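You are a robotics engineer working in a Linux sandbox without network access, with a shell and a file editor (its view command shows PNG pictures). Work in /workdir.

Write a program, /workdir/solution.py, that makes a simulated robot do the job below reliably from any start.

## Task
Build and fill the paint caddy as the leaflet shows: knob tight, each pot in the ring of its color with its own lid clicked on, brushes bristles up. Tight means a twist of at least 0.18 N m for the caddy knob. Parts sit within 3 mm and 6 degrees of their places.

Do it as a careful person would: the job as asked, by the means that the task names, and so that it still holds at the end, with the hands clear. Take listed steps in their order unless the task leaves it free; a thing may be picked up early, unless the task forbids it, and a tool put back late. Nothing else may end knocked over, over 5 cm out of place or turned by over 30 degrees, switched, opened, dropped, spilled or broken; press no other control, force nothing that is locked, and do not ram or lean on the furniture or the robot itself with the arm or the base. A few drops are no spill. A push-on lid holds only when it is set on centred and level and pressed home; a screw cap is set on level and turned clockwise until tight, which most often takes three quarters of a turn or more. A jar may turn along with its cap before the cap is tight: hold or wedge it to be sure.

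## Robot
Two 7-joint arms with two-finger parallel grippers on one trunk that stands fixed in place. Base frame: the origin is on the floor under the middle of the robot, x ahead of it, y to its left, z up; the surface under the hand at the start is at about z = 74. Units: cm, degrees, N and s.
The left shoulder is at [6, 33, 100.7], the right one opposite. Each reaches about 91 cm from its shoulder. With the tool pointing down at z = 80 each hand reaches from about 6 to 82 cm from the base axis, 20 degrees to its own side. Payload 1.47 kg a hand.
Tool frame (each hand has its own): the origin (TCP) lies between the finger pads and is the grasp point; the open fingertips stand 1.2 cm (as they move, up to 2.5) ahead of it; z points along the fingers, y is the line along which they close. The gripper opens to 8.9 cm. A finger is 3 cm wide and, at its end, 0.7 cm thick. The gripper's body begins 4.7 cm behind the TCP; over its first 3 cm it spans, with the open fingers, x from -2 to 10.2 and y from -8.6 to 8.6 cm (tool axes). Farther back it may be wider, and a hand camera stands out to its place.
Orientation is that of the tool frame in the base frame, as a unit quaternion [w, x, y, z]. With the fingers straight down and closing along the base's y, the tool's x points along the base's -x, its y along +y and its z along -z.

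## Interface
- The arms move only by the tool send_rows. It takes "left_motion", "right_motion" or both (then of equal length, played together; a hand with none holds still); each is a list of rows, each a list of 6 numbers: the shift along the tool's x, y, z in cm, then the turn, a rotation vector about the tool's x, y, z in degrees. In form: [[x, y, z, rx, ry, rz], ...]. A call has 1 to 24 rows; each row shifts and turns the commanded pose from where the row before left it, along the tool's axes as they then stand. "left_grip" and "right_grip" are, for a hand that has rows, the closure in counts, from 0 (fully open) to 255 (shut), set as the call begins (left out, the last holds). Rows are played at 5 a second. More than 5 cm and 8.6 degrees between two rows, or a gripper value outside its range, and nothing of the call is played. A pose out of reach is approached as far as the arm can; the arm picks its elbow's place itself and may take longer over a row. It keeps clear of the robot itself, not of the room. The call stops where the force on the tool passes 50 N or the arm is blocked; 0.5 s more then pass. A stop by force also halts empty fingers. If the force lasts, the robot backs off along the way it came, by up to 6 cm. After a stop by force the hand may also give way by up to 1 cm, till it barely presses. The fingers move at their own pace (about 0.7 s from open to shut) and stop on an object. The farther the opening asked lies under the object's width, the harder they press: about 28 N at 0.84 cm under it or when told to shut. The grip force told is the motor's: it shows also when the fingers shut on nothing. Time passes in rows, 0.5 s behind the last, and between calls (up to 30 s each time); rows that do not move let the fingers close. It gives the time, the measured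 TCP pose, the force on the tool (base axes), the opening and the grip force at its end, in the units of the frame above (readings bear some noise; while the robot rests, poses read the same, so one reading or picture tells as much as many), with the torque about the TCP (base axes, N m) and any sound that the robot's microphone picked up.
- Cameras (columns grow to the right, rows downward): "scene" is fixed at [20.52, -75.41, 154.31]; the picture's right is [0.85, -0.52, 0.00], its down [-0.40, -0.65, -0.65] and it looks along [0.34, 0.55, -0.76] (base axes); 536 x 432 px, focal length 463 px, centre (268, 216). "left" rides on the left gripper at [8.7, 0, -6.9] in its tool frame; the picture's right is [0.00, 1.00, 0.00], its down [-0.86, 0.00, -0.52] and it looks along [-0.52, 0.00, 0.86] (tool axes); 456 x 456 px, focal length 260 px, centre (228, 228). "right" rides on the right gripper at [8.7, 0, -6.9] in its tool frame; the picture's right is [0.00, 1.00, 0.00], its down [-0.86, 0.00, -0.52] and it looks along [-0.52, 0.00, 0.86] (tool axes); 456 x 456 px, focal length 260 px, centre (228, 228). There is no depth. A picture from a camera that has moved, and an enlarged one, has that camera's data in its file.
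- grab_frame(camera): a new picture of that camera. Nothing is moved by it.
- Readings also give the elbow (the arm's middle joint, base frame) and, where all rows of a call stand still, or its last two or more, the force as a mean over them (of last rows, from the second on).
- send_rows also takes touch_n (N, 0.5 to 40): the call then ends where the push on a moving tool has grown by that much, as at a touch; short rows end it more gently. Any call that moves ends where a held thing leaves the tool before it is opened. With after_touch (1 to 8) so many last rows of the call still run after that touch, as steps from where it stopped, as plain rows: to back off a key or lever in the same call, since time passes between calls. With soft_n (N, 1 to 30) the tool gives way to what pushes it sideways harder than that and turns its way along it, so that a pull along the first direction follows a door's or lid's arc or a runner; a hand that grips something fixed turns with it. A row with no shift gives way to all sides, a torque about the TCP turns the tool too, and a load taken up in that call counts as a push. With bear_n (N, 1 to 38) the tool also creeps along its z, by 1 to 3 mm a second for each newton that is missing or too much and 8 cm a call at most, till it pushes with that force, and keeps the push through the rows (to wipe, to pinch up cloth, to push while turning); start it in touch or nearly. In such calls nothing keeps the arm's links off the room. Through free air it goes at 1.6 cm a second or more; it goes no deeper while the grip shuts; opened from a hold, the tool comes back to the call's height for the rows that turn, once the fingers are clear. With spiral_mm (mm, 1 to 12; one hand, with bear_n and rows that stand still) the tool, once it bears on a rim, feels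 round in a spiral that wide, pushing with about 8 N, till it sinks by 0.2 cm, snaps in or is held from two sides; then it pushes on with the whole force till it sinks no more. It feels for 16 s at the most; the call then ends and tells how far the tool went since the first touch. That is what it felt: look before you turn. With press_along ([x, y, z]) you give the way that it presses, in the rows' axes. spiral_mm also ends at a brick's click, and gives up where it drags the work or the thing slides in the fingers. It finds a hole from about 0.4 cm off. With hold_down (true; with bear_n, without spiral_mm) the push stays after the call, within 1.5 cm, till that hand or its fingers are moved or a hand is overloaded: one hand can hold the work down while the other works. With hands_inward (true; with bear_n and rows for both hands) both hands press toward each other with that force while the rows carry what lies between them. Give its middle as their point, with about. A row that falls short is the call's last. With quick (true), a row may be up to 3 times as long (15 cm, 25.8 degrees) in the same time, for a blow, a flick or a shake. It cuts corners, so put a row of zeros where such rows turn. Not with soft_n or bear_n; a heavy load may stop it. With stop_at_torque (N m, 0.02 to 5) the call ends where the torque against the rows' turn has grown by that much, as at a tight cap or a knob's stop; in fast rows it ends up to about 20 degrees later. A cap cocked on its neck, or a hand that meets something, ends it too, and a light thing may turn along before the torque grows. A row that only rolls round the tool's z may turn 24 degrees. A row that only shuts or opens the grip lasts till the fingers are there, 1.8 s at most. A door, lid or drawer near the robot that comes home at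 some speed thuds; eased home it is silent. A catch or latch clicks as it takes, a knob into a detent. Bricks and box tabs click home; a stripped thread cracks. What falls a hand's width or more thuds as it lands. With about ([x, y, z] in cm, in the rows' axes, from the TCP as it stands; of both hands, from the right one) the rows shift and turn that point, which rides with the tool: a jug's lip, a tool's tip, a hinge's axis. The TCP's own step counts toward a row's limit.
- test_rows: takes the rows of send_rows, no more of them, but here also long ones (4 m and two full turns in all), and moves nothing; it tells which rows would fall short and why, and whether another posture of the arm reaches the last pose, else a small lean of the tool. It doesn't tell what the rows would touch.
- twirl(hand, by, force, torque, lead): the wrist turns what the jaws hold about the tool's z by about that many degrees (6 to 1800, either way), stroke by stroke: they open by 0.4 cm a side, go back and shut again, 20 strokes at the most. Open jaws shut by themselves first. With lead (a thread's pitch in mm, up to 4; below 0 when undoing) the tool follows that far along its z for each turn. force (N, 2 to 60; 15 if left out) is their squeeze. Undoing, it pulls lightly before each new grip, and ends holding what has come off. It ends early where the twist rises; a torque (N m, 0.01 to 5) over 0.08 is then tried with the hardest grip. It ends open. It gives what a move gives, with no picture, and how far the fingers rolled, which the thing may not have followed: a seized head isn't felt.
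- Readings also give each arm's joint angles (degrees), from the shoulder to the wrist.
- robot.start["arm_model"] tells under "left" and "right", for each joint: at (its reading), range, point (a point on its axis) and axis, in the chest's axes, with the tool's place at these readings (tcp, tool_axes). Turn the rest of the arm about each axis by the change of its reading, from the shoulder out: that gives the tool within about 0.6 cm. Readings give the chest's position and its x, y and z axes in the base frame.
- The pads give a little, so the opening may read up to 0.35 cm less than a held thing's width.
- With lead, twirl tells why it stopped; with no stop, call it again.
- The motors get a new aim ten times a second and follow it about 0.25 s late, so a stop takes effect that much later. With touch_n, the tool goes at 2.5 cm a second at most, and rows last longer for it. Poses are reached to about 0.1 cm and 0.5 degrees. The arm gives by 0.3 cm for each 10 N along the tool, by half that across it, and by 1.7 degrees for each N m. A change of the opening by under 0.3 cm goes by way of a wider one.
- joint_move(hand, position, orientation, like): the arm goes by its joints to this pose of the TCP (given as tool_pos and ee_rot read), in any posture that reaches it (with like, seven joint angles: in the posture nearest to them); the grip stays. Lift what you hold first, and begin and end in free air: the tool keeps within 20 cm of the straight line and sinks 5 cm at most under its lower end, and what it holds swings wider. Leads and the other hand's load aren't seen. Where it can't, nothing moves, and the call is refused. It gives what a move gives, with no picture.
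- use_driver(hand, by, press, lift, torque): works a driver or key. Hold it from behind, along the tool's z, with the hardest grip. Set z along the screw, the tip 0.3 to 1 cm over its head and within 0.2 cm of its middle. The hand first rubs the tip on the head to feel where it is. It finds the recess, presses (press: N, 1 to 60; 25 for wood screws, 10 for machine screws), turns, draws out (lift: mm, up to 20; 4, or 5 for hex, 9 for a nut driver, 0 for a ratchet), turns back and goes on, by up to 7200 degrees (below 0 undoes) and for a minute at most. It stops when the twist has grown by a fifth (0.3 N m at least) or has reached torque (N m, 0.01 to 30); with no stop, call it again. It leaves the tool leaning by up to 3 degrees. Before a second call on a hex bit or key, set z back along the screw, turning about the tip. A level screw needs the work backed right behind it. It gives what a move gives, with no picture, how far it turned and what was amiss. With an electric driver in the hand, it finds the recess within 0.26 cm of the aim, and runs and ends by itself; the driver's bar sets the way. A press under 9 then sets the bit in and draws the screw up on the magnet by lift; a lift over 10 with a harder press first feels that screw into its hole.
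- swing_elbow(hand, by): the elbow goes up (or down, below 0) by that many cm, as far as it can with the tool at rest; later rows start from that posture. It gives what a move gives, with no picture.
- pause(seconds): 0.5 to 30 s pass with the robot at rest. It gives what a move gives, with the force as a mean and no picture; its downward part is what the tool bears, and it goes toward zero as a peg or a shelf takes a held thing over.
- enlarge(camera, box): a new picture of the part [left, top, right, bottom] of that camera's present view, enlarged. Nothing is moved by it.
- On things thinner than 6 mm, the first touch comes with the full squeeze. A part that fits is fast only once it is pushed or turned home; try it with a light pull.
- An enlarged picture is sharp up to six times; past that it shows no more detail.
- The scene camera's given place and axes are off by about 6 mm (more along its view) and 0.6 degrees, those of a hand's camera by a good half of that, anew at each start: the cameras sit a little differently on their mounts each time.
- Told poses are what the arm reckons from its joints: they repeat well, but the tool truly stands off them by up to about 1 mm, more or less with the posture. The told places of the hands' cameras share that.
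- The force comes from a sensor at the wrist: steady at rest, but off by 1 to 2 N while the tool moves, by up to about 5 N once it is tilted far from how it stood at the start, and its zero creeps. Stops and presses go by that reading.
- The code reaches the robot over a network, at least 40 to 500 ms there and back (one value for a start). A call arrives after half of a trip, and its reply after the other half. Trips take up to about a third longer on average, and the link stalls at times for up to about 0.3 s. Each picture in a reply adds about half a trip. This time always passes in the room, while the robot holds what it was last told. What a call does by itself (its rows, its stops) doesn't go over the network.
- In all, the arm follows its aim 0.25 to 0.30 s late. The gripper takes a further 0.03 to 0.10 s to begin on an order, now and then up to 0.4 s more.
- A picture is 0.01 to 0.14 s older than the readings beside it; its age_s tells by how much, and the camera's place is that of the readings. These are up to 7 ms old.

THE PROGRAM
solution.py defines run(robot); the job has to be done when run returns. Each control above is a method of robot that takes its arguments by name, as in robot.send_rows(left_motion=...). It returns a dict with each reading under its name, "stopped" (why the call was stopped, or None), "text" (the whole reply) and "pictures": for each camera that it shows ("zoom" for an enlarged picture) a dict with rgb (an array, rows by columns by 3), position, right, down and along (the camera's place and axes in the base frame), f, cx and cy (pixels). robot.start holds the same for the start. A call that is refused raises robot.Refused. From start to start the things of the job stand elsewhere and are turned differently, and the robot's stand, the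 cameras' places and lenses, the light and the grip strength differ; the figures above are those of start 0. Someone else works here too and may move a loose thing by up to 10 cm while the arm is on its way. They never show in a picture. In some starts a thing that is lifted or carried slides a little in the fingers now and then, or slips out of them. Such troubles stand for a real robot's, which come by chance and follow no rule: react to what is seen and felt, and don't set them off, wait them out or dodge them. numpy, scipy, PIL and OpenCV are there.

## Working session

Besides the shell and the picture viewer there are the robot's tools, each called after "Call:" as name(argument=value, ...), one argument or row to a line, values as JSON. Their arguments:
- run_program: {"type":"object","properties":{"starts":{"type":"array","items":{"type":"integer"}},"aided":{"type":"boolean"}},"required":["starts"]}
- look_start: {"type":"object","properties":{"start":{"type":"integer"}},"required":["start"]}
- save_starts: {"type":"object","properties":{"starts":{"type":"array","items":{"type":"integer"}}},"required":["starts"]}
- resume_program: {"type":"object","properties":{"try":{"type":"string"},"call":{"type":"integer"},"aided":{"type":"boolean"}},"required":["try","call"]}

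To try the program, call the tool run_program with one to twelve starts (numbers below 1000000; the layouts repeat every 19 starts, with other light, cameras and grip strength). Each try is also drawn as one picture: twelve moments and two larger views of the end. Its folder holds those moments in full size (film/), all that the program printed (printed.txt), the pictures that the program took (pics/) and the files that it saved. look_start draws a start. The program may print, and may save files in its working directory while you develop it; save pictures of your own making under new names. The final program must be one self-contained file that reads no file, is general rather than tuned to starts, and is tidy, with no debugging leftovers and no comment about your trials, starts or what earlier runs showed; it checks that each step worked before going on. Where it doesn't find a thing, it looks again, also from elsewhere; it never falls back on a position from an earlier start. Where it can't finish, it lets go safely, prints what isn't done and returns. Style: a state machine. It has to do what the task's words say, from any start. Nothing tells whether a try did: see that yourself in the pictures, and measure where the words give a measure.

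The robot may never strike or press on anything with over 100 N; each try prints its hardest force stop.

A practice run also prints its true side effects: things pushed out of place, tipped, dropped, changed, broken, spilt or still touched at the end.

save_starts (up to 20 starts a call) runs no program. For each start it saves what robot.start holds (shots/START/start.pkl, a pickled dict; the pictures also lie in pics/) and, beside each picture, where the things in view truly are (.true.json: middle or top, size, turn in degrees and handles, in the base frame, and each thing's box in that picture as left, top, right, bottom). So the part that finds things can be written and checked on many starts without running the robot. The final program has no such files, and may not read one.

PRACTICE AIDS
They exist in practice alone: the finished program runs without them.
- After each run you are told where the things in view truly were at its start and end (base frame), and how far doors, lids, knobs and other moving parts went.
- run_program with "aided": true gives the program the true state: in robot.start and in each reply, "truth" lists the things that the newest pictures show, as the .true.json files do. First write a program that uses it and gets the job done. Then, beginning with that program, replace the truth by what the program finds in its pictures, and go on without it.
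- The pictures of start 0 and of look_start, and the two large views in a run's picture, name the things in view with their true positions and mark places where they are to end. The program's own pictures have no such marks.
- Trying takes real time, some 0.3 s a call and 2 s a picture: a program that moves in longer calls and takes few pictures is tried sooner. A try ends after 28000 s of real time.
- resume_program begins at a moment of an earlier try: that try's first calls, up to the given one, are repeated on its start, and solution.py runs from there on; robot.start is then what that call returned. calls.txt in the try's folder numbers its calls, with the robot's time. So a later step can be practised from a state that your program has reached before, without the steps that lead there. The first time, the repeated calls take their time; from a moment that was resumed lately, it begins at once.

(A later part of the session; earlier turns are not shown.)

```bash
cd /workdir && cat src/b_vision.py
```

```text
# ------------------------------------------------------------------------------------ pictures

def lookup(image, pixels):
    """The image's values at these pixels (an array of any shape that ends in column, row)."""
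    flat = pixels.reshape(-1, 2).astype(np.float32)
    padded = np.zeros((-(-len(flat) // 1024) * 1024, 2), np.float32)
    padded[:len(flat)] = flat
    values = cv2.remap(image, padded.reshape(-1, 1024, 2), None, cv2.INTER_LINEAR)
    return values.reshape(len(padded), -1)[:len(flat)].reshape(pixels.shape[:-1] + image.shape[2:])


def edge_field(image, floor):
    """Edge directions as doubled-angle vectors, whose length tends to 1 for edges well over floor."""
    gx, gy = (cv2.Sobel(image, cv2.CV_32F, *order, scale=1 / 8) for order in ((1, 0), (0, 1)))
    vectors = np.dstack([(gx * gx - gy * gy).sum(2), (2 * gx * gy).sum(2)])
    strength = np.linalg.norm(vectors, axis=2, keepdims=True)
    return vectors / (strength + np.float32(floor ** 2))


def doubled(normals):
    return np.stack([normals[..., 0] ** 2 - normals[..., 1] ** 2, 2 * normals[..., 0] * normals[..., 1]], -1)


@dataclass
class Tint:
    hue: float
    saturation: float
    value: float

    @classmethod
    def of(cls, rgb):
        hue, saturation, value = colorsys.rgb_to_hsv(*(np.asarray(rgb, float) / 255))
        return cls(hue * 360, saturation, value)

    def near(self, hue, within, least_saturation):
        return abs(wrap(self.hue - hue)) < within and self.saturation > least_saturation

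    @property
    def paint(self):
        """The name of the paint that this is, or None."""
        name = min(HUES, key=lambda colour: abs(wrap(self.hue - HUES[colour])))
        return name if self.near(HUES[name], 38 if name == "green" else 22, 0.42 if name == "blue" else 0.3) else None


class View:
    """A picture from a hand's camera, with the camera's model."""

    def __init__(self, picture, opening, mount_error):
        self.rgb = np.ascontiguousarray(picture["rgb"][..., :3], np.uint8)
        self.f, self.centre = picture["f"], np.array([picture["cx"], picture["cy"]]) - 0.5
        axes = Rotation.from_matrix(np.array([picture[k] for k in ("right", "down", "along")]).T).as_matrix()
        self.told = pose(picture["position"], axes)
        self.tool = self.told @ inverse(CAMERA)
        self.opening = opening
        self.soft = cv2.GaussianBlur(np.sqrt(self.rgb.astype(np.float32) / 255), (0, 0), 1.0)
        grain = np.median(np.linalg.norm(np.diff(self.soft, axis=1), axis=2))
        self.floor = float(np.clip(3 * grain, 0.007, 0.014))
        self.edges = edge_field(self.soft, self.floor)
        self.remount(mount_error)

    def remount(self, error):
        """Takes the camera to sit off its told place by error (shift and turn in its own axes)."""
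        self.camera = self.told @ pose(error[:3], rot(error[3:]))
        self.eye = self.camera[:3, 3]
        inside = np.zeros(self.rgb.shape[:2], np.float32)
        inside[2:-2, 2:-2] = 1
        self.inside = self.without(inside, [gripper_blocks(self.opening)[PALM]])
        self.free = self.without(self.inside, gripper_blocks(self.opening)[:PALM])

    def without(self, mask, blocks):
        mask = mask.copy()
        for block in blocks:
            corners = block.reshape(-1, 3)
            corners = corners + 0.15 * np.sign(corners - corners.mean(0))
            corners[:, 2] = np.maximum(corners[:, 2], -7.5)
            pixels = np.clip(self.project(apply(self.tool, corners)), -2e4, 2e4).astype(np.int32)
            cv2.fillConvexPoly(mask, cv2.convexHull(pixels), 0)
        return mask

    def project(self, points):
        local = (points - self.eye) @ self.camera[:3, :3]
        return self.centre + self.f * local[..., :2] / np.maximum(local[..., 2:], 0.1)

    def scale(self, point):
        """Pixels to the cm at a point."""
        return self.f / max((point - self.eye) @ self.camera[:3, 2], 1.0)

    def normals(self, points, tangents):
        way = self.project(points + 0.01 * tangents) - self.project(points)
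        return way[..., ::-1] * (1, -1) / (np.linalg.norm(way, axis=-1, keepdims=True) + 1e-12)

    def shows(self, points, others=()):
        """Which points are in the picture and hidden neither by others nor by the fingers."""
        pixels, local = self.project(points), apply(inverse(self.tool), points)
        in_front = (abs(local[:, 1]) < self.opening / 2 + 0.15) | (local[:, 0] > 1.5)
        shown = np.where(in_front, lookup(self.inside, pixels), lookup(self.free, pixels)) > 0.99
        for shape, frame in others:
            back = inverse(frame)
            shown &= ~shape.hides(apply(back, points), apply(back, self.eye), 0.0)
        return shown

    def tint(self, points, others=(), vivid=False):
        """The median colour at those points that show, or of the most vivid third of them."""
        points = points[self.shows(points, others)]
        if len(points) < 3:
            return Tint(np.nan, np.nan, np.nan)
        colours = lookup(self.rgb, self.project(points)).astype(float)
        if vivid:
            colours = colours[np.argsort(colours.min(1) / (colours.max(1) + 20))[:len(colours) // 3]]
        return Tint.of(np.median(colours, axis=0))

    def plan(self, image, height, corner, cell, size):
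        """The image as it falls on a level plane: rows run along y and columns along x from corner."""
        axes = self.camera[:3, :3]
        plane = axes.T @ np.column_stack([cell * X, cell * Y, (*corner, height) - self.eye])
        lens = np.array([[self.f, 0, self.centre[0]], [0, self.f, self.centre[1]], [0, 0, 1]])
        return cv2.warpPerspective(image, lens @ plane, size, flags=cv2.INTER_LINEAR | cv2.WARP_INVERSE_MAP)


@dataclass
class Match:
    """A shape laid over pictures: how well the edges agree, what share of them shows and how many points."""
    pose: np.ndarray
    support: float
    seen: float
    count: int


def edges_of(view, shape, frame, others):
    points, tangents = shape.outline(apply(inverse(frame), view.eye))
    points, tangents = apply(frame, points), tangents @ frame[:3, :3].T
    shown = view.shows(points, others)
    return points[shown], tangents[shown], shown.mean()


def moved(frame, pivot, step):
    """The frame after a step (shift, turn) made in the pivot's axes and about its origin."""
    return pivot @ pose(step[:3], rot(step[3:])) @ inverse(pivot) @ frame


def support(views, shape, frame, others=()):
    agreements, shares = [], []
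    for view in views:
        points, tangents, seen = edges_of(view, shape, frame, others)
        shares.append(seen)
        if len(points) >= 8:
            pixels, normals = view.project(points), view.normals(points, tangents)
            near = pixels[:, None] + normals[:, None] * np.array([-0.7, 0, 0.7])[:, None]
            agreements.extend((lookup(view.edges, near) * doubled(normals)[:, None]).sum(2).max(1))
    return Match(frame, float(np.mean(agreements or [0])), float(np.mean(shares)), len(agreements))


def search(view, shape, frame, pivot, spans, others=(), keep=1):
    """The best poses on a grid of steps within spans (shift, turn) from frame, best first."""
    points, tangents, _ = edges_of(view, shape, frame, others)
    if len(points) < 8:
        return [frame]
    stride = 1 + len(points) // 150
    points, tangents = points[::stride], tangents[::stride]
    pixels, normals = view.project(points), view.normals(points, tangents)
    speeds = [np.sqrt(np.mean((view.project(apply(moved(np.eye(4), pivot, 0.01 * unit), points)) - pixels) ** 2) * 2) / 0.01
              for unit in np.eye(6)]
    pitch = 2.5
    while np.prod([2 * np.ceil(s * v / pitch) + 1 for s, v in zip(spans, speeds)]) > 6000:
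        pitch *= 1.15
    ticks = [np.linspace(-s, s, 2 * int(np.ceil(s * v / pitch)) + 1) for s, v in zip(spans, speeds)]
    steps = np.stack(np.meshgrid(*ticks, indexing="ij"), -1).reshape(-1, 6)
    turns = pivot[:3, :3] @ rot(steps[:, 3:])
    places = pivot[:3, 3] + steps[:, :3] @ pivot[:3, :3].T
    tried = apply(inverse(pivot), points) @ turns.transpose(0, 2, 1) + places[:, None]
    edges = cv2.GaussianBlur(view.edges, (0, 0), 0.4 * pitch)
    scores = np.einsum("kni,ni->k", lookup(edges, view.project(tried)), doubled(normals))
    grid = scores.reshape([len(t) for t in ticks])
    peaks = np.flatnonzero(grid == maximum_filter(grid, 3))
    return [moved(frame, pivot, steps[k]) for k in peaks[np.argsort(-scores[peaks])[:keep]]]


def nearest_edges(view, points, tangents, reach, nudges):
    """For each point: the way in pixels to the nearest edge, how sure that is, and how each nudge moves it."""
    pixels, normals = view.project(points), view.normals(points, tangents)
    offsets = np.arange(-reach - 1, reach + 1.1, 0.5)
    profile = lookup(view.soft, pixels[:, None] + normals[:, None] * offsets[:, None])
    slope, offsets = np.linalg.norm(profile[:, 2:] - profile[:, :-2], axis=2), offsets[2:-2]
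    before, at, after = slope[:, :-2], slope[:, 1:-1], slope[:, 2:]
    merit = ((at >= before) & (at > after)) * at / (at + 2 * view.floor) * np.exp(-(offsets / reach) ** 2)
    best = np.arange(len(points)), merit.argmax(1)
    bend = np.minimum(before[best] - 2 * at[best] + after[best], -1e-9)
    gaps = offsets[best[1]] + 0.25 * (before[best] - after[best]) / bend
    trust = (merit[best] > 0) * at[best] ** 2 / (at[best] ** 2 + view.floor ** 2)
    return gaps, trust, np.column_stack([((view.project(apply(nudge, points)) - pixels) * normals).sum(1) for nudge in nudges])


def refine(views, shape, frame, pivot, play, others=(), reaches=(5, 3, 2, 2)):
    """Draws the shape onto the nearest edges; play is how freely it may shift and turn."""
    play = np.asarray(play, float)
    units = np.diag(play)[play > 0]
    amounts, nudges = np.zeros(len(units)), [moved(np.eye(4), pivot, 0.01 * unit) for unit in units]
    for reach in reaches:
        outlines = [(view, *edges_of(view, shape, moved(frame, pivot, amounts @ units), others)[:2]) for view in views]
        found = [nearest_edges(*outline, reach, nudges) for outline in outlines if len(outline[1]) >= 8]
        if not found:
            break
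        gaps, trust, pulls = (np.concatenate(column) for column in zip(*found))
        pulls, change = pulls / 0.01, np.zeros(len(units))
        for _ in range(4):
            weights = trust / (1 + ((gaps - pulls @ change) / (0.3 * reach)) ** 2) / 4
            change = np.linalg.solve(pulls.T @ (pulls * weights[:, None]) + np.eye(len(units)),
                                     pulls.T @ (gaps * weights) - amounts)
        amounts += change
    return support(views, shape, moved(frame, pivot, amounts @ units), others)


def locate(view, shape, frame, spans, play, pivot=None, others=(), keep=3):
    """Searches round frame, refines the likeliest poses and returns the best match."""
    pivot = pose(frame[:3, 3]) if pivot is None else pivot
    matches = [refine([view], shape, start, start @ inverse(frame) @ pivot, play, others)
               for start in search(view, shape, frame, pivot, spans, others, keep)]
    return max(matches, key=lambda match: match.support)


def likeliest(options):
    """The best match from pairs of a doubt and a match."""
    return max(options, key=lambda option: option[1].support - option[0])[1]
```

```bash
cd /workdir && cat src/c_find.py src/d_bench.py
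```

```text
# ------------------------------------------------------------------------------ finding things

BENCH = np.array([[22.0, -72.0], [104.0, 66.0]])        # the part of the table that is searched


def field_of(view, cell):
    """Corner and size of the grid of table cells that a view can show."""
    rows, columns = view.rgb.shape[:2]
    corners = np.array(list(itertools.product((0, columns), (0, rows))))
    rays = np.column_stack([(corners - view.centre) / view.f, np.ones(4)]) @ view.camera[:3, :3].T
    feet = view.eye[:2] + rays[:, :2] * (view.eye[2] - TABLE) / np.maximum(-rays[:, 2:], 0.5 * np.linalg.norm(rays[:, :2], axis=1, keepdims=True))
    feet = np.vstack([feet, view.eye[:2]])
    low, high = np.clip(feet.min(0), *BENCH), np.clip(feet.max(0), *BENCH)
    return low, tuple(int(n) for n in np.maximum((high - low) / cell, 8))


def peaks(scores, least, distance, count):
    rows, columns = np.nonzero((scores >= least) & (scores == cv2.dilate(scores, np.ones((distance, distance)))))
    order = np.argsort(-scores[rows, columns])[:count]
    return list(zip(rows[order], columns[order]))


def spot(view, shape, count, cell=0.14):
    """Likely poses of a shape that stands on the table, by the circles of its face."""
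    corner, size = field_of(view, cell)
    height = TABLE + shape.face
    edges = edge_field(cv2.GaussianBlur(view.plan(view.soft, height, corner, cell, size), (0, 0), 0.7), view.floor)
    edges *= view.plan(view.free, height, corner, cell, size)[..., None]
    on_face = shape.points[:, 2] == shape.face
    half = int(shape.radius / cell) + 2
    yaws = np.arange(0, shape.period, np.degrees(3 * cell / shape.radius)) if 0 < shape.period < 360 else [0]
    scores = []
    for yaw in yaws:
        cells = np.round(shape.points[on_face] @ rot(Z * yaw).T / cell).astype(int) + half
        kernel = np.zeros((2 * half + 1, 2 * half + 1, 2), np.float32)
        np.add.at(kernel, (cells[:, 1], cells[:, 0]), -doubled(shape.tangents[on_face] @ rot(Z * yaw).T) / on_face.sum())
        scores.append(sum(cv2.filter2D(edges[..., k], -1, kernel[..., k], borderType=cv2.BORDER_CONSTANT) for k in (0, 1)))
    scores = np.array(scores)
    return [standing(*(corner + cell * np.array([column, row])), yaws[scores[:, row, column].argmax()])
            for row, column in peaks(scores.max(0), 0.27, 11, count)]


def circle(z, *radii):
    return np.array([radius * heading(a) + Z * z for radius in radii for a in range(0, 360, 20)])


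class Look:
    """The colours on and round a shape that is laid over a picture."""

    def __init__(self, view, shape, frame, others=()):
        self.view, self.frame, self.others = view, frame, [(shape, frame), *others]
        self.towards = bearing(apply(inverse(frame), view.eye))
        self.ground = view.tint(apply(standing(*frame[:2, 3]), circle(0.1, shape.radius + 1.2)), self.others)

    def at(self, *points, vivid=False):
        return self.view.tint(apply(self.frame, np.vstack(points)), self.others, vivid)

    def flank(self, z0, z1, radius):
        return np.array([radius * heading(self.towards + a) + Z * z for a in (-30, 0, 30) for z in np.linspace(z0, z1, 5)])

    def brightness(self, tint):
        return tint.value / self.ground.value


def pot_colour(look):
    neck = look.at(circle(3.85, 1.6))
    white = neck.saturation < 0.35 and look.brightness(neck) > 1.05
    return look.at(circle(3.85, 0.5, 0.9), look.flank(0.5, 2.5, 1.85), vivid=True).paint if white else None


def lid_colour(look):
    middle, edge = look.at(circle(1.2, 0.4, 0.9)), look.at(circle(1.2, 1.7))
    even = abs(middle.value - edge.value) < 0.25 * edge.value and abs(middle.saturation - edge.saturation) < 0.2
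    return look.at(circle(1.2, 0.9, 1.7), look.flank(0.3, 0.8, 2.1), vivid=True).paint if even else None


def spacer_colour(look):
    top, bore = look.at(circle(5.25, 1.0)), look.at(circle(5.25, 0.35))
    grey = top.saturation < 0.3 and look.brightness(top) > 0.95 and bore.value < 0.55 * top.value
    return "grey" if grey and not look.at(look.flank(1, 4.5, 1.2), vivid=True).near(10, 50, 0.25) else None


def grip_colour(look):
    body = look.at(circle(4.05, 1.1), look.flank(0.6, 3.5, 1.4), vivid=True)
    dark = look.brightness(body) < 1.05 and look.brightness(look.at(circle(4.05, 0.35))) < 0.45
    return "brown" if dark and body.near(0, 50, 0.08) else None


def knob_colour(look):
    beside = look.at(circle(2.45, 1.8))
    bare = beside.paint != "yellow" and look.brightness(beside) < 1.3
    return "gold" if bare and look.at(circle(2.45, 0.5, 1.1), vivid=True).near(45, 13, 0.4) else None


def holder_colour(look):
    rings = look.at(*(circle(0.75, 0.95) + (x, y, 0) for x, y in SOCKETS))
    return "black" if rings.saturation < 0.4 and look.brightness(rings) < 0.85 else None


@dataclass(frozen=True, eq=False)
class Kind:
    """A sort of part. It is gripped across width, between its heights low and high.

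    On its way onto the base its underside meets something at the heights in gates. It ends at seat,
    and counts as home when it is seen within slack of that height.
    """
    name: str
    shape: Shape
    colour_of: object
    width: float
    low: float
    high: float
    gates: tuple
    seat: float
    slack: float

    def is_home(self, offset, leeway=1.0):
        """Whether a part with this pose in the frame of its seat sits there."""
        return (np.hypot(*offset[:2, 3]) < 0.2 + self.slack * leeway and abs(offset[2, 3]) < self.slack * leeway
                and tilt_of(offset) < 3 + 2 * leeway)


SPACERS = Kind("spacer", SPACER, spacer_colour, 2.3, 3.9, 5.2, (STUD_TOP, POST_TOP), DECK, 0.35)
HOLDERS = Kind("brush holder", HOLDER, holder_colour, 2.3, 0.9, 1.8, (STUD_TOP, POST_TOP), 7.0, 0.35)
GRIPS = Kind("carrying grip", GRIP, grip_colour, 2.7, 1.8, 4.0, (STUD_TOP, POST_TOP), 8.8, 0.35)
KNOBS = Kind("knob", KNOB, knob_colour, 3.0, 1.0, 2.4, (STUD_TOP,), 12.9, 0.3)
POTS = Kind("pot", POT, pot_colour, 3.6, 1.8, 3.0, (RING_TOP,), DECK, 0.3)
LIDS = Kind("lid", LID, lid_colour, 4.1, 0.3, 1.05, (5.6,), 4.9, 0.2)
BRUSHES = Kind("brush", BRUSH, None, 1.25, 11.75, 14.2, (7.7, SOCKET_TOP), 1.85, 0.75)
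LOOSE_KINDS = (POTS, LIDS, HOLDERS, GRIPS, SPACERS, KNOBS)              # the least mistakable first


@dataclass
class Sighting:
    kind: Kind
    colour: str
    pose: np.ndarray
    weight: float


def sightings(view, kinds, fixtures):
    """The parts of these kinds that stand loose in the picture, clear of the fixtures."""
    found = []
    for kind in kinds:
        shape = kind.shape
        for frame in spot(view, shape, 3 if shape.period else 14):
            if clearance(frame[None, :3, 3], fixtures, 1) < 0.5 or not kind.colour_of(Look(view, shape, frame, fixtures)):
                continue
            match = refine([view], shape, frame, frame, (0.4, 0.4, 0.2, 0, 0, 3 * bool(shape.period)), fixtures, (3, 2))
            look = Look(view, shape, match.pose, fixtures)
            alone = all(apart(match.pose, s.pose) > 1.0 + s.kind.shape.radius for s in found)
            if match.support > 0.6 and match.seen > 0.5 and look.ground.saturation < 0.33 and alone and kind.colour_of(look):
                weight = (match.support - 0.5) * match.seen * view.scale(frame[:3, 3])
                found.append(Sighting(kind, kind.colour_of(look), on_table(match.pose), weight))
    return found


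def on_table(frame):
    return standing(*frame[:2, 3], yaw_of(frame))


def find_rack(view):
    """The match of the wooden brush rack anywhere in the picture, or None."""
    rim = np.array([(x, y, RACK_TOP) for x in np.linspace(-10.4, 10.4, 9) for y in (-1.5, 1.5)])
    for frame in spot(view, RACK, 3, 0.25):
        match = locate(view, RACK, frame, (0.6, 0.4, 0, 0, 0, 3), (0.5, 0.5, 0.3, 0, 0, 3), frame)
        wood = [view.tint(apply(match.pose, points)).near(32, 14, 0.25) for points in np.split(rim, 3)]
        if match.support > 0.45 and match.seen > 0.7 and all(wood):
            return match
    return None


def ring_agreement(view, frame):
    """The share of the visible ring tops that has the colour that it should have."""
    points = np.vstack([circle(RING_TOP, 2.1) + (x, y, 0) for x, y in RINGS.values()])
    points, hues = apply(frame, points), np.repeat(list(HUES.values()), len(points) // len(RINGS))
    colours = cv2.cvtColor(lookup(view.rgb, view.project(points))[None].astype(np.float32) / 255, cv2.COLOR_RGB2HSV)[0]
    shown = view.shows(points)
    return (shown & (abs(wrap(colours[:, 0] - hues)) < 16) & (colours[:, 1] > 0.3)).sum() / max(shown.sum(), 60)


def find_base(view, riders=()):
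    """The match of the caddy's base anywhere in the picture, or None. riders are the parts on it."""
    for frame in spot(view, BASE, 3, 0.25):
        frame = max((standing(*frame[:2, 3], yaw) for yaw in range(0, 360, 4)), key=lambda f: ring_agreement(view, f))
        others = [(part.shape, frame @ part.place) for part in riders]
        match = locate(view, BASE, frame, (0.6, 0.6, 0, 0, 0, 8), (0.5, 0.5, 0.4, 0.4, 0.4, 3), others=others)
        if match.support > 0.5 and ring_agreement(view, match.pose) > 0.45:
            return match
    return None


def best_of(find, views):
    return max(filter(None, map(find, views)), key=lambda match: match.support * match.seen, default=None)


def find_leaflet(views, base):
    """The leaflet's pose, from its lower and side edges in several pictures."""
    places = np.array(list(itertools.product(np.arange(6, 36, 0.6), np.arange(-24, 24, 0.8), [0]))) + (*base[:2, 3], TABLE)
    yaws = np.arange(-24, 25, 2)
    scores = np.zeros((len(yaws), len(places)))
    for view in views:
        edges = cv2.GaussianBlur(edge_field(view.soft, 2 * view.floor) * view.free[..., None], (0, 0), 2.0)
        for row, yaw in zip(scores, yaws):
            points, tangents = LEAFLET.points[::2] @ rot(Z * yaw).T, LEAFLET.tangents[::2] @ rot(Z * yaw).T
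            points = places[:, None] + points
            row += (lookup(edges, view.project(points)) * doubled(view.normals(points, tangents))).sum((1, 2))
    row, column = np.unravel_index(scores.argmax(), scores.shape)
    return standing(*places[column, :2], yaws[row])


def mount_error_from(views, base):
    """How far a hand's camera sits off its told place, from its pictures of the base. None if they disagree."""
    matches = [(view, locate(view, BASE, base, (2, 2, 0, 0, 0, 6), (1, 1, 1, 1, 1, 3))) for view in views]
    seen = [(view.told, inverse(view.camera) @ match.pose) for view, match in matches if match.support > 0.55]
    if len(seen) < 2:
        return None

    def misfit(guess):
        back, error = inverse(standing(*guess[6:])), pose(guess[:3], rot(guess[3:6]))
        rests = [back @ told @ error @ local for told, local in seen]
        return np.concatenate([np.r_[rest[:3, 3] / 0.05, turn_of(rest) / 0.12] for rest in rests]
                              + [guess[:6] / 0.35, [(guess[9] - TABLE) / 0.1]])

    best = least_squares(misfit, np.r_[np.zeros(6), base[:2, 3], yaw_of(base), TABLE])
    return best.x[:6] if len(seen) == len(views) and best.cost < 60 else None


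# ------------------------------------------------------------------- finding a part that fell

# hue, how far from it, saturation from and to, brightness from and to (against the picture's median)
WINDOWS = {**{colour: (hue, 38 if colour == "green" else 18, 0.4, 1, 0.2, 9) for colour, hue in HUES.items()},
           "teal": (190, 18, 0.45, 1, 0.2, 9), "gold": (46, 13, 0.35, 1, 0.2, 9), "brown": (10, 35, 0.1, 1, 0, 1.0),
           "black": (0, 181, 0, 0.4, 0, 0.8), "grey": (0, 181, 0, 0.3, 0.5, 9)}


def colour_map(view, colour):
    """1 where the picture may show a part of this colour, else 0."""
    hue, saturation, value = cv2.split(cv2.cvtColor(view.soft ** 2, cv2.COLOR_RGB2HSV))
    value = value / np.median(value[view.free > 0])
    middle, within, palest, fullest, darkest, brightest = WINDOWS[colour]
    return ((abs(wrap(hue - middle)) < within) & (saturation >= palest) & (saturation <= fullest)
            & (value >= darkest) & (value <= brightest)).astype(np.float32)


def all_ways_up(shape):
    """Turns that cover every way in which the shape can lie."""
    step = np.degrees(0.9 / np.hypot(shape.radius, shape.height / 2))
    tilts = spread(0, 90, step)
    for tilt in tilts if shape.reversible else np.r_[tilts, 90 + tilts[1:]]:
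        for azimuth in spread(0, 360, step / max(np.sin(np.radians(tilt)), 0.01))[1:]:
            for spin in spread(0, shape.period, step)[1:] if shape.period else [0]:
                yield rot(Z * azimuth) @ rot(Y * tilt) @ rot(Z * spin)


def likely_middles(views, maps, shape, around, others, reach=16.0, cell=0.4):
    """Points that have the part's colour, and edges near by, in all the pictures that show them."""
    ticks, size = np.arange(-reach, reach, cell), np.hypot(shape.radius, shape.height / 2)
    points = np.stack(np.meshgrid(ticks, ticks, np.arange(0.55, 10, cell)), -1).reshape(-1, 3) + (*around[:2], TABLE)
    votes, scores = np.zeros(len(points)), np.zeros(len(points))
    for view, colours in zip(views, maps):
        scale = view.scale(np.array([*around[:2], TABLE]))
        edgy = cv2.GaussianBlur(np.linalg.norm(view.edges, axis=2) * colours, (0, 0), 0.6 * min(shape.radius, 2) * scale)
        merit = lookup(cv2.GaussianBlur(colours, (0, 0), 0.35 * min(shape.radius, 2) * scale) * np.minimum(edgy / 0.08, 1), view.project(points))
        shown = view.shows(points, others)
        votes += shown
        scores += shown * np.log(merit + 0.02)
    scores = np.where(votes >= 2, scores / np.maximum(votes, 1), -np.inf)
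    points, scores = points[scores > np.log(0.3)], scores[scores > np.log(0.3)]
    propped = np.any([gaps_to(points, *other) < size for other in others], axis=0)
    kept = np.flatnonzero(propped | (points[:, 2] < TABLE + size))
    kept = kept[np.argsort(-scores[kept])[:12000 if shape.radius < 3 and size < 4 else 2500]]
    return points[kept], propped[kept]


def find_fallen(views, shape, colour, around, others, hunches):
    """The pose of a part that lies in any way near around, or None. hunches are poses that are tried too."""
    maps, middle = [colour_map(view, colour) for view in views], Z * shape.height / 2
    fields = [cv2.GaussianBlur(view.edges * view.free[..., None], (0, 0), 0.17 * view.scale(np.array([*around[:2], TABLE]))) for view in views]
    points, propped = likely_middles(views, maps, shape, around, others)
    guesses = []
    for axes in all_ways_up(shape):
        air = points[:, 2] + ((shape.skin - middle) @ axes[2]).min() - TABLE
        places = points[(air > -0.3) & (propped | (air < 0.3))]
        if len(places):
            scores = np.zeros(len(places))
            for view, field in zip(views, fields):
                edge, tangents = shape.outline((view.eye - np.median(places, axis=0)) @ axes + middle)
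                stride = 1 + len(edge) // 45
                edge, tangents = (edge[::stride] - middle) @ axes.T, tangents[::stride] @ axes.T
                normals = view.normals(np.median(places, axis=0) + edge, tangents)
                scores += np.einsum("kni,ni->k", lookup(field, view.project(places[:, None] + edge)), doubled(normals)) / len(edge)
            guesses += [(scores[k], pose(places[k] - axes @ middle, axes)) for k in np.argsort(-scores)[:3]]
    starts = sorted(hunches, key=lambda frame: -support(views, shape, frame, others).support)[:6]
    for _, frame in sorted(guesses, key=lambda guess: -guess[0]):
        if len(starts) < 50 and all(np.linalg.norm(frame[:3, 3] - other[:3, 3]) > 0.9 for other in starts):
            starts.append(frame)
    best, most = None, 0.0
    for frame in starts:
        match = refine(views, shape, frame, frame @ pose(middle), (0.5, 0.5, 0.5, 12, 12, 12 * bool(shape.period)), others, (7, 5, 3, 2, 2))
        flesh = apply(match.pose, shape.skin * (0.8, 0.8, 0.9) + 0.1 * middle)
        share = np.mean([value for view, colours in zip(views, maps)
                         for value in lookup(colours, view.project(flesh))[view.shows(flesh, others)]] or [0])
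        twin = any(other is shape and np.linalg.norm(apply(place, middle) - apply(match.pose, middle)) < 1 for other, place in others)
        merit = (match.support - 0.35) * match.count * share
        if match.support > 0.5 and match.seen > 0.3 and share > 0.35 and flesh[:, 2].min() > TABLE - 0.4 and not twin and merit > most:
            best, most = match.pose, merit
    return best


# ------------------------------------------------------------------------- what is on the table

WIDE_GAP, NARROW_GAP = 1.6, 1.0         # how much wider than a part the jaws are opened


@dataclass(eq=False)
class Thing:
    """Its place is given on its carrier, if it has one, and is None while it is not known."""
    shape: Shape
    place: np.ndarray = None
    carrier: "Thing" = None

    @property
    def pose(self):
        return self.place if self.carrier is None else self.carrier.pose @ self.place

    @property
    def top(self):
        return apply(self.pose, self.shape.skin)[:, 2].max()

    def put(self, frame):
        self.place = frame if self.carrier is None else inverse(self.carrier.pose) @ frame

    def bounds(self, margin=0.0):
        """Points round the thing, to aim a camera at."""
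        radius = self.shape.radius + margin
        return apply(self.pose, np.vstack([circle(0, radius), circle(self.shape.height if radius < 8 else 2, radius)]))


@dataclass(eq=False)
class Part(Thing):
    kind: Kind = None
    colour: str = None
    fast: bool = False          # screwed tight or clicked on
    fallen: bool = False        # it may be anywhere and any way up
    last_seen: np.ndarray = None
    setbacks: tuple = ()        # the poses of the tool at which something went wrong with it
    hole: np.ndarray = None     # a brush's own place in the rack

    def __str__(self):
        return f"{self.colour} {self.kind.name}"

    @property
    def gape(self):
        """How wide the jaws are opened to take it."""
        return self.kind.width + (NARROW_GAP if self.fallen else WIDE_GAP)

    def lose(self, near, fallen=True):
        self.place, self.carrier, self.last_seen, self.fallen = None, None, near[:3, 3], fallen


class Bench:
    """What is known of the things on the table."""

    def __init__(self):
        self.base, self.rack, self.leaflet = Thing(BASE), Thing(RACK), Thing(LEAFLET)
        colours = {SPACERS: ["grey"], HOLDERS: ["black"], GRIPS: ["brown"], KNOBS: ["gold"], POTS: HUES, LIDS: HUES}
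        self.parts = [Part(kind.shape, kind=kind, colour=colour) for kind in colours for colour in colours[kind]]
        holes = [pose((x, 0, RACK_FLOOR)) for x in RACK_HOLES]
        self.parts += [Part(BRUSH, hole, self.rack, BRUSHES, "teal", hole=hole) for hole in holes]

    def obstacles(self, *left_out):
        things = [self.base, self.rack, self.leaflet, *self.parts]
        return [(thing.shape, thing.pose) for thing in things if thing.place is not None and thing not in left_out]

    def loose(self):
        """The parts that stand upright on the table."""
        return [part for part in self.parts if part.carrier is None and not part.fallen and part.kind is not BRUSHES]

    def seated(self):
        return [part for part in self.parts if part.carrier is self.base]

    def missing(self):
        """The parts that are not yet on the base, in the leaflet's order."""
        return [part for part in self.parts if part.carrier is not self.base]

    def seats(self, part):
        """The places on the base that are open to a part. A brush's sockets come farthest first."""
        spots = SOCKETS if part.kind is BRUSHES else [RINGS.get(part.colour, (0, 0))]
        taken = [other.place for other in self.seated() if other.kind is part.kind and other is not part]
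        seats = [seat for seat in (pose((*spot, part.kind.seat)) for spot in spots) if all(apart(seat, t) > 1 for t in taken)]
        return sorted(seats, key=lambda seat: -apart(self.base.pose @ seat, standing(0, self.rack.pose[1, 3])))

    def berths(self, part):
        """Pairs of a carrier and a place on it that is made for the part."""
        return [(self.base, seat) for seat in self.seats(part)] + [(self.rack, part.hole)] * (part.kind is BRUSHES)

    def settle(self, part, frame):
        """Takes note of where a lost part was found: in its seat, upright on the table or otherwise."""
        for carrier, place in self.berths(part):
            if part.kind.is_home(inverse(carrier.pose @ place) @ frame) and (part.fast or part.kind not in (KNOBS, LIDS)):
                part.carrier, part.place, part.fallen = carrier, place, False
                return
        if not part.shape.period:
            frame = pose(frame[:3, 3], rot(Z * bearing(frame[:3, 2])) @ rot(Y * tilt_of(frame)))
        air = apply(frame, part.shape.skin)[:, 2].min() - TABLE
        part.fast, part.fallen = False, tilt_of(frame) > 8 or air > 0.5
        if part.fallen:
            part.place = shifted(frame, -Z * air) if air < 0.3 else frame
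        else:
            part.place = standing(*frame[:2, 3], yaw_of(frame) if part.shape.period else 0)

    def retrieve(self, part, views, around):
        """Looks for a lost part in pictures from several sides, and tells whether it was found."""
        rack = part.kind is BRUSHES and best_of(find_rack, views)
        if rack and apart(rack.pose, self.rack.pose) > 1.5:
            before = yaw_of(self.rack.pose)
            self.rack.place = standing(*rack.pose[:2, 3], before + wrap(yaw_of(rack.pose) - before, 180))
        hunches = [shifted(carrier.pose @ place, Z * rise) for carrier, place in self.berths(part) for rise in np.arange(0, 10, 0.4)]
        if part.kind in LOOSE_KINDS:
            hunches += [sighting.pose for view in views for sighting in sightings(view, [part.kind], self.obstacles())]
        frame = find_fallen(views, part.shape, part.colour, around, self.obstacles(), hunches)
        if frame is not None:
            self.settle(part, frame)
        return frame is not None

    def note(self, views):
        """Brings the places of the loose parts up to date with these pictures."""
        loose = self.loose()
        kinds, fixtures = [k for k in LOOSE_KINDS if any(part.kind is k for part in loose)], self.obstacles(*loose)
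        groups = []
        for sighting in sorted((s for view in views for s in sightings(view, kinds, fixtures)), key=lambda s: -s.weight):
            for group in groups:
                if (group.kind, group.colour) == (sighting.kind, sighting.colour) and apart(group.pose, sighting.pose) < 2:
                    group.weight += sighting.weight
                    break
            else:
                groups.append(sighting)
        unseen = {(part.kind, part.colour): part for part in loose}
        for group in sorted(groups, key=lambda g: -g.weight):
            part = unseen.get((group.kind, group.colour))
            if part is None or part.place is not None and apart(part.place, group.pose) > 13:
                continue
            if all(other is part or other.place is None or
                   apart(other.place, group.pose) > min(other.shape.radius + part.shape.radius, 4.5) for other in loose):
                part.place = group.pose
                del unseen[group.kind, group.colour]
```

```bash
cd /workdir && cat src/e_plan.py src/f_hand.py
```

```text
# ------------------------------------------------------------------------------------ planning

CRUISE = 7.5                            # the least height over the table on the way
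EASY = 6.0                              # a plan of this cost is good enough


class Arm:
    """The reach and the bulk of one arm; side is 1 for the left and -1 for the right."""
    FLANGE, WRIST_OFFSET, WRIST_RADIUS, STRETCH = 24.7, 7.6, 4.7, 64.8

    def __init__(self, side):
        self.side, self.shoulder = side, np.array([6.0, 33.0 * side, 100.7])

    def wrist(self, tool):
        """Where the wrist is, and by how much the camera is rolled from pointing away from the shoulder."""
        roll = bearing((tool[:3, 3] - self.shoulder) @ tool[:3, :3])
        return apply(tool, -self.WRIST_OFFSET * heading(roll) - self.FLANGE * Z), roll

    def strain(self, tool):
        """0 for an easy pose, growing towards the arm's limits and infinite beyond them."""
        wrist, roll = self.wrist(tool)
        span, across = np.linalg.norm(wrist - self.shoulder), -self.side * tool[1, 3]
        if not 24 < span < self.STRETCH - 0.4 or abs(roll) > 152 or across > 28:
            return np.inf
        return 1.5 / (self.STRETCH - span) + max(35 - span, 0) / 4 + (roll / 150) ** 4 + max(across, 0) / 25

    def drawn_in(self, tool):
        """The pose, shifted on its level towards the shoulder as far as is needed to reach it."""
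        out = self.wrist(tool)[0] - self.shoulder
        excess = np.hypot(*out[:2]) - np.sqrt(max((self.STRETCH - 0.5) ** 2 - out[2] ** 2, 0))
        return shifted(tool, -excess * heading(bearing(out))) if excess > 0 else tool

    def body(self, tool, opening):
        """Points on the hand and on the underside of the wrist and the forearm."""
        wrist, roll = self.wrist(tool)
        under = wrist - self.WRIST_RADIUS * Z
        corners = [apply(tool, -4.4 * heading(roll) - 16.5 * Z), wrist + self.WRIST_RADIUS * tool[:3, 2],
                   under, under + 0.4 * (self.shoulder - wrist) + 5.5 * Z]
        profile = np.vstack([np.linspace(a, b, count) for a, b, count in zip(corners, corners[1:], (5, 3, 18))])
        across = np.outer(np.linspace(-10, 10, 15), heading(bearing(self.shoulder - wrist) + 90))
        return np.vstack([apply(tool, gripper_skin(round(opening, 1))), *(profile[:, None] + across)])

    def sweep(self, start, goal, vias, height):
        """Poses on one level from over start to over goal. The camera never swings past the shoulder."""
        ends = []
        for tool in (start, goal):
            yaw = bearing(tool[:3, 1]) + 90
            lean = bearing((-tool[2, 2], tool[:3, 2] @ heading(yaw)))
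            ends.append(np.array([wrap(yaw - bearing(tool[:3, 3] - self.shoulder)), lean]))
        corners = np.array([start[:2, 3], *vias, goal[:2, 3]])
        marks = np.cumsum(np.r_[0, np.linalg.norm(np.diff(corners, axis=0), axis=1) + 1e-6])
        poses = []
        for share in spread(0, 1, 1 / max(marks[-1] / 2.5, *abs(ends[1] - ends[0]) / 6, 1)):
            position = np.array([*(np.interp(share * marks[-1], marks, column) for column in corners.T), height])
            roll, lean = ends[0] + share * (ends[1] - ends[0])
            poses.append(self.drawn_in(pose(position, attitude(bearing(position - self.shoulder) + roll, lean))))
        return poses

    def route(self, start, goal, opening, obstacles, load=np.zeros((0, 3))):
        """A short and roomy way in three legs (up, over, down), or None. load is points in the tool's frame."""
        def room_along(poses):
            points = [np.vstack([self.body(tool, opening), apply(tool, load)]) for tool in poses]
            return clearance(np.vstack(points), obstacles, 3.5)

        def column(end, height):
            return [self.drawn_in(shifted(end, Z * rise)) for rise in np.linspace(0, height - end[2, 3], 2 + int(abs(height - end[2, 3]) / 2.5))[1:-1]]

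        hang = max(-(np.vstack([gripper_skin(round(opening, 1)), load]) @ tool[2, :3]).min() for tool in (start, goal))
        lowest = TABLE + CRUISE + hang
        heights = [*(lowest + np.arange(0, 28, 2.5)), *(z for z in (start[2, 3], goal[2, 3]) if z > lowest)]
        rings = [[end[:2, 3] + 11 * heading(angle)[:2] for angle in range(0, 360, 45)] for end in (start, goal)]
        detours = [[]] + [[via] for via in rings[0] + rings[1]] + [list(pair) for pair in itertools.product(*rings)]
        ways = []
        for vias, height in itertools.product(detours, heights):
            length = np.linalg.norm(np.diff([start[:2, 3], *vias, goal[:2, 3]], axis=0), axis=1).sum()
            climb = abs(height - start[2, 3]) + abs(height - goal[2, 3]) + 0.3 * height
            ways.append((length + 6 * len(vias) + climb, vias, height))
        best, least = None, np.inf
        for length, vias, height in sorted(ways, key=lambda way: way[0]):
            if length >= least:
                break
            over, up, down = self.sweep(start, goal, vias, height), column(start, height), column(goal, height)
            slanted = [tool for leg, end in ((up, start), (down, goal)) for tool in leg if apart(tool, end) > 0.2]
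            if all(self.strain(tool) < np.inf for tool in over[1:]) and (not slanted or room_along(slanted) > 0.15):
                room = room_along(over)
                if room > 0.7 and length + 8 * (3.5 / room - 1) < least:
                    best, least = (up + over[:1], over[1:], down[::-1] + [goal]), length + 8 * (3.5 / room - 1)
        return best


def grasps_from_above(kind):
    """Pairs of a cost and the tool's pose in the frame of a part, the plainest grasp first."""
    options = [(lean, 0.0) for lean in (0, 10, -10, 15, 17.5, 20, -20, 22.5, 25, 30, -30, 35, 40, 45, 50)]
    options += [(lean, slide) for lean in (0, 10, -10) for slide in (0.6, -0.6) if kind in (POTS, BRUSHES)]
    grasps = []
    for lean, slide in options:
        slope, depth, side = np.tan(np.radians(abs(lean))), (kind.high - kind.low) / 2, 1 if lean >= 0 else -1
        overlap = -depth * slope, min(depth / max(slope, 1e-9), 3.0 * np.hypot(1, slope) - depth * slope)
        lowest_corner, axes = np.array([slide - side * np.mean(overlap), 0, kind.low]), attitude(0, lean)
        grasps.append((abs(lean) / 20 + abs(slide), pose(lowest_corner - axes @ (-side * 1.5, 0, fingertip(kind.width)), axes)))
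    return sorted(grasps, key=lambda grasp: grasp[0])


def grasps_from_aside(kind):
    """Grasps for a part that lies on its side. By the slanting ones it can be stood up."""
    grasps, length = [], kind.shape.height
    depth = min(kind.width / 2 - 0.18, max(1.0, 4 - length))
    for lean, share in itertools.product((55, 60, 50, 45, -35, -40, -45, -50, -55, 75, -75, 89, -89), (0.55, 0.72, 0.4)):
        side, sine, slope = np.sign(lean), np.sin(np.radians(abs(lean))), np.tan(np.radians(abs(lean)))
        covered = min(depth * slope, 3 / sine - depth / slope) - depth / slope
        far_corner, axes = np.array([side * depth, 0, max(share * length + covered / 2, 3 * sine + 0.25)]), attitude(0, lean)
        cost = 1 + abs(abs(lean) - 50) / 30 + 3 * abs(share - 0.55)
        grasps.append((cost, pose(far_corner - axes @ (side * 1.5, 0, fingertip(kind.width)), axes)))
    return grasps


def grasps_for(kind, frame):
    """The grasps that may suit a part as it stands or lies, the plainest first."""
    tilt = tilt_of(frame)
    grasps = grasps_from_above(kind) if tilt < 60 or tilt > 120 or kind is HOLDERS else []
    if tilt > 30 and kind is not HOLDERS:
        grasps += grasps_from_aside(kind)
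    return sorted(((cost, kind.shape.flip @ grasp if tilt > 120 else grasp) for cost, grasp in grasps), key=lambda g: g[0])


def release_height(kind, grasp):
    """How high over the base a part's underside is when it is let go: the palm must stay over the stud."""
    if kind.gates[0] != STUD_TOP:
        return kind.seat
    stud = apply(inverse(grasp), Z * (STUD_TOP - kind.seat))
    return kind.seat + max(0.0, (4.1 + stud[2]) / grasp[2, 2])


@dataclass(eq=False)
class Plan:
    """One move of a part, held with grasp: from start to its place on a carrier, or on the table."""
    cost: float
    part: Part
    hand: Arm
    grasp: np.ndarray
    start: np.ndarray
    place: np.ndarray
    carrier: Thing

    @property
    def target(self):
        return Thing(None, self.place, self.carrier).pose

    @property
    def final(self):
        return self.carrier is not None and self.carrier.shape is BASE

    @property
    def seat(self):
        """The height over the table at which the part's underside ends."""
        return 0.0 if self.carrier is None else self.place[2, 3]

    @property
    def gates(self):
        """The heights at which it meets something on its way there."""
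        return self.part.kind.gates if self.final else (0.0 if self.carrier is None else RACK_TOP,)


class Planner:
    """Chooses the hand and the stances for moving one part. Costs at or over a bound count as infinite."""

    def __init__(self, bench, hands, part):
        self.bench, self.hands, self.part, self.kind = bench, hands, part, part.kind
        self.obstacles = bench.obstacles(part)

    def stance(self, hand, grasp, frame, opening, rise, bound=np.inf):
        """The cost of holding the part in frame, with reach to lift it straight by rise, and its best turn."""
        nearby = [(shape, f) for shape, f in self.obstacles if apart(f, frame) < shape.radius + 12]
        face = apply(frame, circle(self.kind.high, self.kind.width / 2))
        options = []
        for turn in self.part.shape.symmetries:
            tool = frame @ turn @ grasp
            if abs(tool[2, 1]) < 0.3 and tool[2, 2] < -0.45:
                shunned = sum(3 * np.exp(-angle_between(bad, tool) / 25) for bad in self.part.setbacks if apart(bad, tool) < 6)
                strain = hand.strain(tool) + 0.5 * hand.strain(shifted(tool, Z * rise))
                options.append((strain + shunned + 10 * abs(tool[2, 1]), tool, turn))
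        best = np.inf, None
        for strain, tool, turn in sorted(options, key=lambda option: option[0]):
            if strain >= min(bound, best[0]):
                break
            body = hand.body(tool, opening)
            room = clearance(body, self.obstacles, 2.0)
            if room > 0.15 and body[:, 2].min() > TABLE + 0.08:
                eye, hidden = (tool @ CAMERA)[:3, 3] + 3 * Z, np.zeros(len(face), bool)
                for shape, f in nearby:
                    hidden |= shape.hides(apply(inverse(f), face), apply(inverse(f), eye), 0)
                cost = strain + (2.0 / room - 1) + 4 * hidden.mean()
                if cost < min(bound, best[0]):
                    best = cost, turn
        return best

    def at(self, hand, grasp, frame, bound=np.inf):
        """The cost of taking the part from frame or setting it there, and frame turned to suit the hand."""
        cost, turn = self.stance(hand, grasp, frame, self.part.gape, 6.0 if self.kind is BRUSHES else 3.0, bound)
        return cost, None if turn is None else frame @ turn

    def on_base(self, hand, grasp, bound=np.inf):
        """The cost of putting the part on the base, and its place there. It may take a later seat at a cost."""
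        height, best = release_height(self.kind, grasp), (np.inf, None)
        for rank, seat in enumerate(self.bench.seats(self.part)):
            frame = shifted(self.bench.base.pose @ seat, Z * (height - self.kind.seat))
            cost, turn = self.stance(hand, grasp, frame, self.kind.width + NARROW_GAP, self.kind.gates[0] + 4.0 - height,
                                     min(bound, best[0]) - 8 * rank)
            if turn is not None:
                best = cost + 8 * rank, seat @ turn
        return best

    def direct(self, frame):
        """The best plan that takes the part from frame straight to its seat, or None."""
        best, bound = None, np.inf
        grasps = grasps_from_above(KNOBS)[:1] if self.kind is KNOBS else grasps_for(self.kind, frame)
        for (cost, grasp), hand in itertools.product(grasps, self.hands):
            pick_cost, start = self.at(hand, grasp, frame, bound - cost)
            if start is not None:
                seat_cost, seat = self.on_base(hand, grasp, bound - cost - pick_cost)
                if seat is not None:
                    bound = cost + pick_cost + seat_cost
                    best = Plan(bound, self.part, hand, grasp, start, seat, self.bench.base)
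        return best

    def havens(self, lying):
        """Pairs of a carrier and a place where the part can wait: its hole in the rack, or roomy spots on the table."""
        shape = self.part.shape
        if self.kind is BRUSHES and not lying:
            return [(self.bench.rack, self.part.hole)]
        spots = [standing(x, y) for x in np.arange(34, 56, 3.0) for y in np.arange(-45, 46, 3.0)]
        spots.sort(key=lambda spot: 0.07 * apart(spot, standing(44, 0)) - clearance(spot[None, :3, 3], self.obstacles, 9 + 4 * lying))
        places = []
        for spot in spots:
            if len(places) < 4 and all(apart(spot, other) > 8 for other in places):
                places.append(spot)
        if lying:
            on_side = pose((-shape.height / 2, 0, shape.skin[:, 0].max()), rot(Y * 90))
            places = [spot @ standing(0, 0, yaw, 0) @ on_side for spot in places for yaw in (45, 135, 225, 315)]
        return [(None, place) for place in places if clearance(apply(place, shape.skin), self.obstacles, 2) > 1]

    def to_haven(self, hand, grasp, haven, bound=np.inf):
        carrier, place = haven
        frame = Thing(None, place, carrier).pose
        cost, turned = self.at(hand, grasp, frame, bound)
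        return None if turned is None else Plan(cost, self.part, hand, grasp, None, place @ inverse(frame) @ turned, carrier)

    def relay(self, frame, lying=False):
        """The best plan that sets the part down where another hand or grasp can take it on, or None."""
        best, bound = None, np.inf
        picks = [(cost, hand, grasp) for (cost, grasp), hand in itertools.product(grasps_for(self.kind, frame), self.hands)]
        for carrier, place in self.havens(lying):
            if best and apart(best.place, place) > 8 + self.part.shape.height * lying:
                break
            there = Thing(None, place, carrier).pose
            onward = self.direct(there) or lying and self.relay(there)
            for cost, hand, grasp in picks if onward else ():
                cost += onward.cost + 2
                pick_cost, start = self.at(hand, grasp, frame, bound - cost)
                plan = start is not None and self.to_haven(hand, grasp, (carrier, place), bound - cost - pick_cost)
                if plan:
                    bound = cost + pick_cost + plan.cost
                    best = replace(plan, cost=bound, start=start)
        return best

    def set_aside(self, hand, grasp):
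        """A plan that frees the hand of the part that it holds with grasp, or None."""
        havens = (haven for lying in (False, True) for haven in self.havens(lying))
        return next(filter(None, (self.to_haven(hand, grasp, haven) for haven in havens)), None)

    def best(self):
        """The best plan for the part. One that is on its head or hemmed in is laid on its side first."""
        frame = self.part.pose
        plans = [self.direct(frame)]
        if plans[0] is None or plans[0].cost > EASY and (self.kind is not BRUSHES or self.part.fallen):
            plans.append(self.relay(frame))
        return min(filter(None, plans), key=lambda plan: plan.cost, default=None) or self.part.fallen and self.relay(frame, True)


def next_plan(bench, hands, parts):
    """A plan for one of these parts. Fallen ones come first, then those whose seats are hardest to reach."""
    def urgency(part):
        seat = bench.base.pose @ bench.seats(part)[0]
        return part.fallen, min(apart(seat, pose(hand.shoulder)) for hand in hands) - 0.01 * apart(seat, part.pose)

    plans = []
    for part in sorted(parts, key=urgency, reverse=True):
        plans.append(Planner(bench, hands, part).best())
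        if plans[-1] and (plans[-1].cost <= EASY or part.fallen):
            return plans[-1]
    return min(filter(None, plans), key=lambda plan: plan.cost + 1.5 * plans.index(plan), default=None)


def clearing_plan(bench, hands, part):
    """A plan that takes a near neighbour out of the way of a part, or None."""
    neighbours = [other for other in bench.loose() if other is not part and apart(other.pose, part.pose) < 16]
    neighbours.sort(key=lambda other: apart(other.pose, part.pose))
    return next(filter(None, (Planner(bench, hands, other).relay(other.pose) for other in neighbours)), None)


# ------------------------------------------------------------------------------ moving a hand

class Trouble(Exception):
    """A step did not work."""


class BaseMoved(Trouble):
    """The base is not where it was last seen."""


class Hand(Arm):
    """One arm of the robot with its gripper and camera."""
    STILL = [0.0] * 6

    def __init__(self, robot, name):
        super().__init__(1 if name == "left" else -1)
        self.robot, self.name, self.reply = robot, name, robot.start
        self.lens = robot.start["pictures"][name]
        self.mount_error, self.calibrated, self.heard = np.zeros(6), False, ""
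        self.skew = np.eye(4)           # from the told poses of the tool to those that go with the pictures
        self.home = pose((44, 46 * self.side, 108), attitude(18 * self.side))

    def reading(self, name):
        return self.reply[f"{self.name}_{name}"]

    @property
    def told(self):
        w, x, y, z = self.reading("ee_rot")
        return pose(self.reading("tool_pos"), Rotation.from_quat((x, y, z, w)).as_matrix())

    @property
    def tool(self):
        return self.skew @ self.told

    @property
    def opening(self):
        return self.reading("opening")

    @property
    def elbow_swing(self):
        """How far the elbow has wandered from the top of its arc."""
        return abs(self.reading("joint angles")[2])

    def is_at(self, goal, within, turned):
        return np.linalg.norm(self.tool[:3, 3] - goal[:3, 3]) < within and angle_between(self.tool, goal) < turned

    def send(self, rows, opening=None, **options):
        """Plays the rows and returns why they were stopped, if they were."""
        if opening is not None:
            options[f"{self.name}_grip"] = int(np.clip(round(255 * (1 - opening / FULL_OPENING)), 0, 255))
        for first in range(0, len(rows), 24):
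            self.reply = self.robot.send_rows(**{f"{self.name}_motion": rows[first:first + 24]}, **options)
            self.heard += "".join(line for line in self.reply["text"].splitlines() if line.startswith("heard"))
            if self.reply["stopped"]:
                return self.reply["stopped"]
        return None

    def rows_through(self, poses, step=3.0):
        rows, last = [], self.tool
        for goal in poses:
            shift, turn = goal[:3, 3] - last[:3, 3], turn_of(inverse(last) @ goal)
            count = int(max(np.linalg.norm(shift) / step, np.linalg.norm(turn) / 8)) + 1
            rows += [[*(shift @ last[:3, :3] @ rot(turn * k / count) / count).tolist(), *(turn / count).tolist()]
                     for k in range(count)]
            last = goal
        return rows

    def move(self, *poses, opening=None, step=3.0):
        """Goes through the poses in free air and comes to rest at the last."""
        stopped = self.send(self.rows_through(poses, step) + [self.STILL] * 2, opening)
        if not stopped and not self.is_at(poses[-1], 0.3, 1.0):
            stopped = self.send(self.rows_through(poses[-1:], step) + [self.STILL] * 2)
        if stopped or not self.is_at(poses[-1], 0.6, 2.0):
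            raise Trouble(f"the {self.name} hand did not get where it was sent ({stopped or 'it fell short'})")

    def feel(self, poses, force):
        """Goes through the poses, one to a row, and tells whether a touch ended that."""
        return bool(self.send(self.rows_through(poses) + [self.STILL], touch_n=force))

    def rise(self, by):
        if by > 0:
            self.move(self.drawn_in(shifted(self.tool, Z * by)))

    def set_jaws(self, opening):
        self.send([self.STILL], opening)

    def twirl(self, by, **options):
        """Turns the held thing on a fine thread and returns why that was stopped, if it was."""
        self.reply = self.robot.twirl(hand=self.name, by=by, lead=float(np.sign(by)), **options)
        return self.reply["stopped"]

    def raise_elbow(self):
        if self.elbow_swing > 22:
            self.reply = self.robot.swing_elbow(hand=self.name, by=25)

    def unwind(self, goal):
        """Goes to a pose high over the table by the joints, into the posture with the elbow up."""
        x, y, z, w = Rotation.from_matrix(goal[:3, :3]).as_quat().tolist()
        self.reply = self.robot.joint_move(hand=self.name, position=goal[:3, 3].tolist(), orientation=[w, x, y, z],
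                                           like=[22.0 * self.side, 0, 0, 110, 0, 70, 0])
        if not self.is_at(goal, 1.0, 3.0):
            self.move(goal)

    def look(self, points=None, box=None):
        """A new picture: the whole view, a box of it, or the part of it round some points."""
        if points is not None:
            local = apply(inverse(self.tool @ CAMERA), points)
            size = self.lens["rgb"].shape[0]
            pixels = np.clip(self.lens["f"] * local[:, :2] / np.maximum(local[:, 2:], 1) + (self.lens["cx"], self.lens["cy"]), 0, size)
            side = int(np.clip(np.ptp(pixels, axis=0).max() + 24, size / 5, size))
            corner = np.clip((pixels.min(0) + pixels.max(0) - side) / 2, 0, size - side).astype(int).tolist()
            box = [*corner, corner[0] + side, corner[1] + side]
        if box is None:
            picture = self.robot.grab_frame(camera=self.name)["pictures"][self.name]
        else:
            picture = self.robot.enlarge(camera=self.name, box=box)["pictures"]["zoom"]
        view = View(picture, self.opening, self.mount_error)
        self.skew = view.tool @ inverse(self.told)
        return view

    def scan(self):
        """The whole view, and its far corners enlarged."""
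        size = self.lens["rgb"].shape[0]
        side = int(0.61 * size)
        return [self.look(), self.look(box=[0, 0, side, side]), self.look(box=[size - side, 0, size, side])]
```

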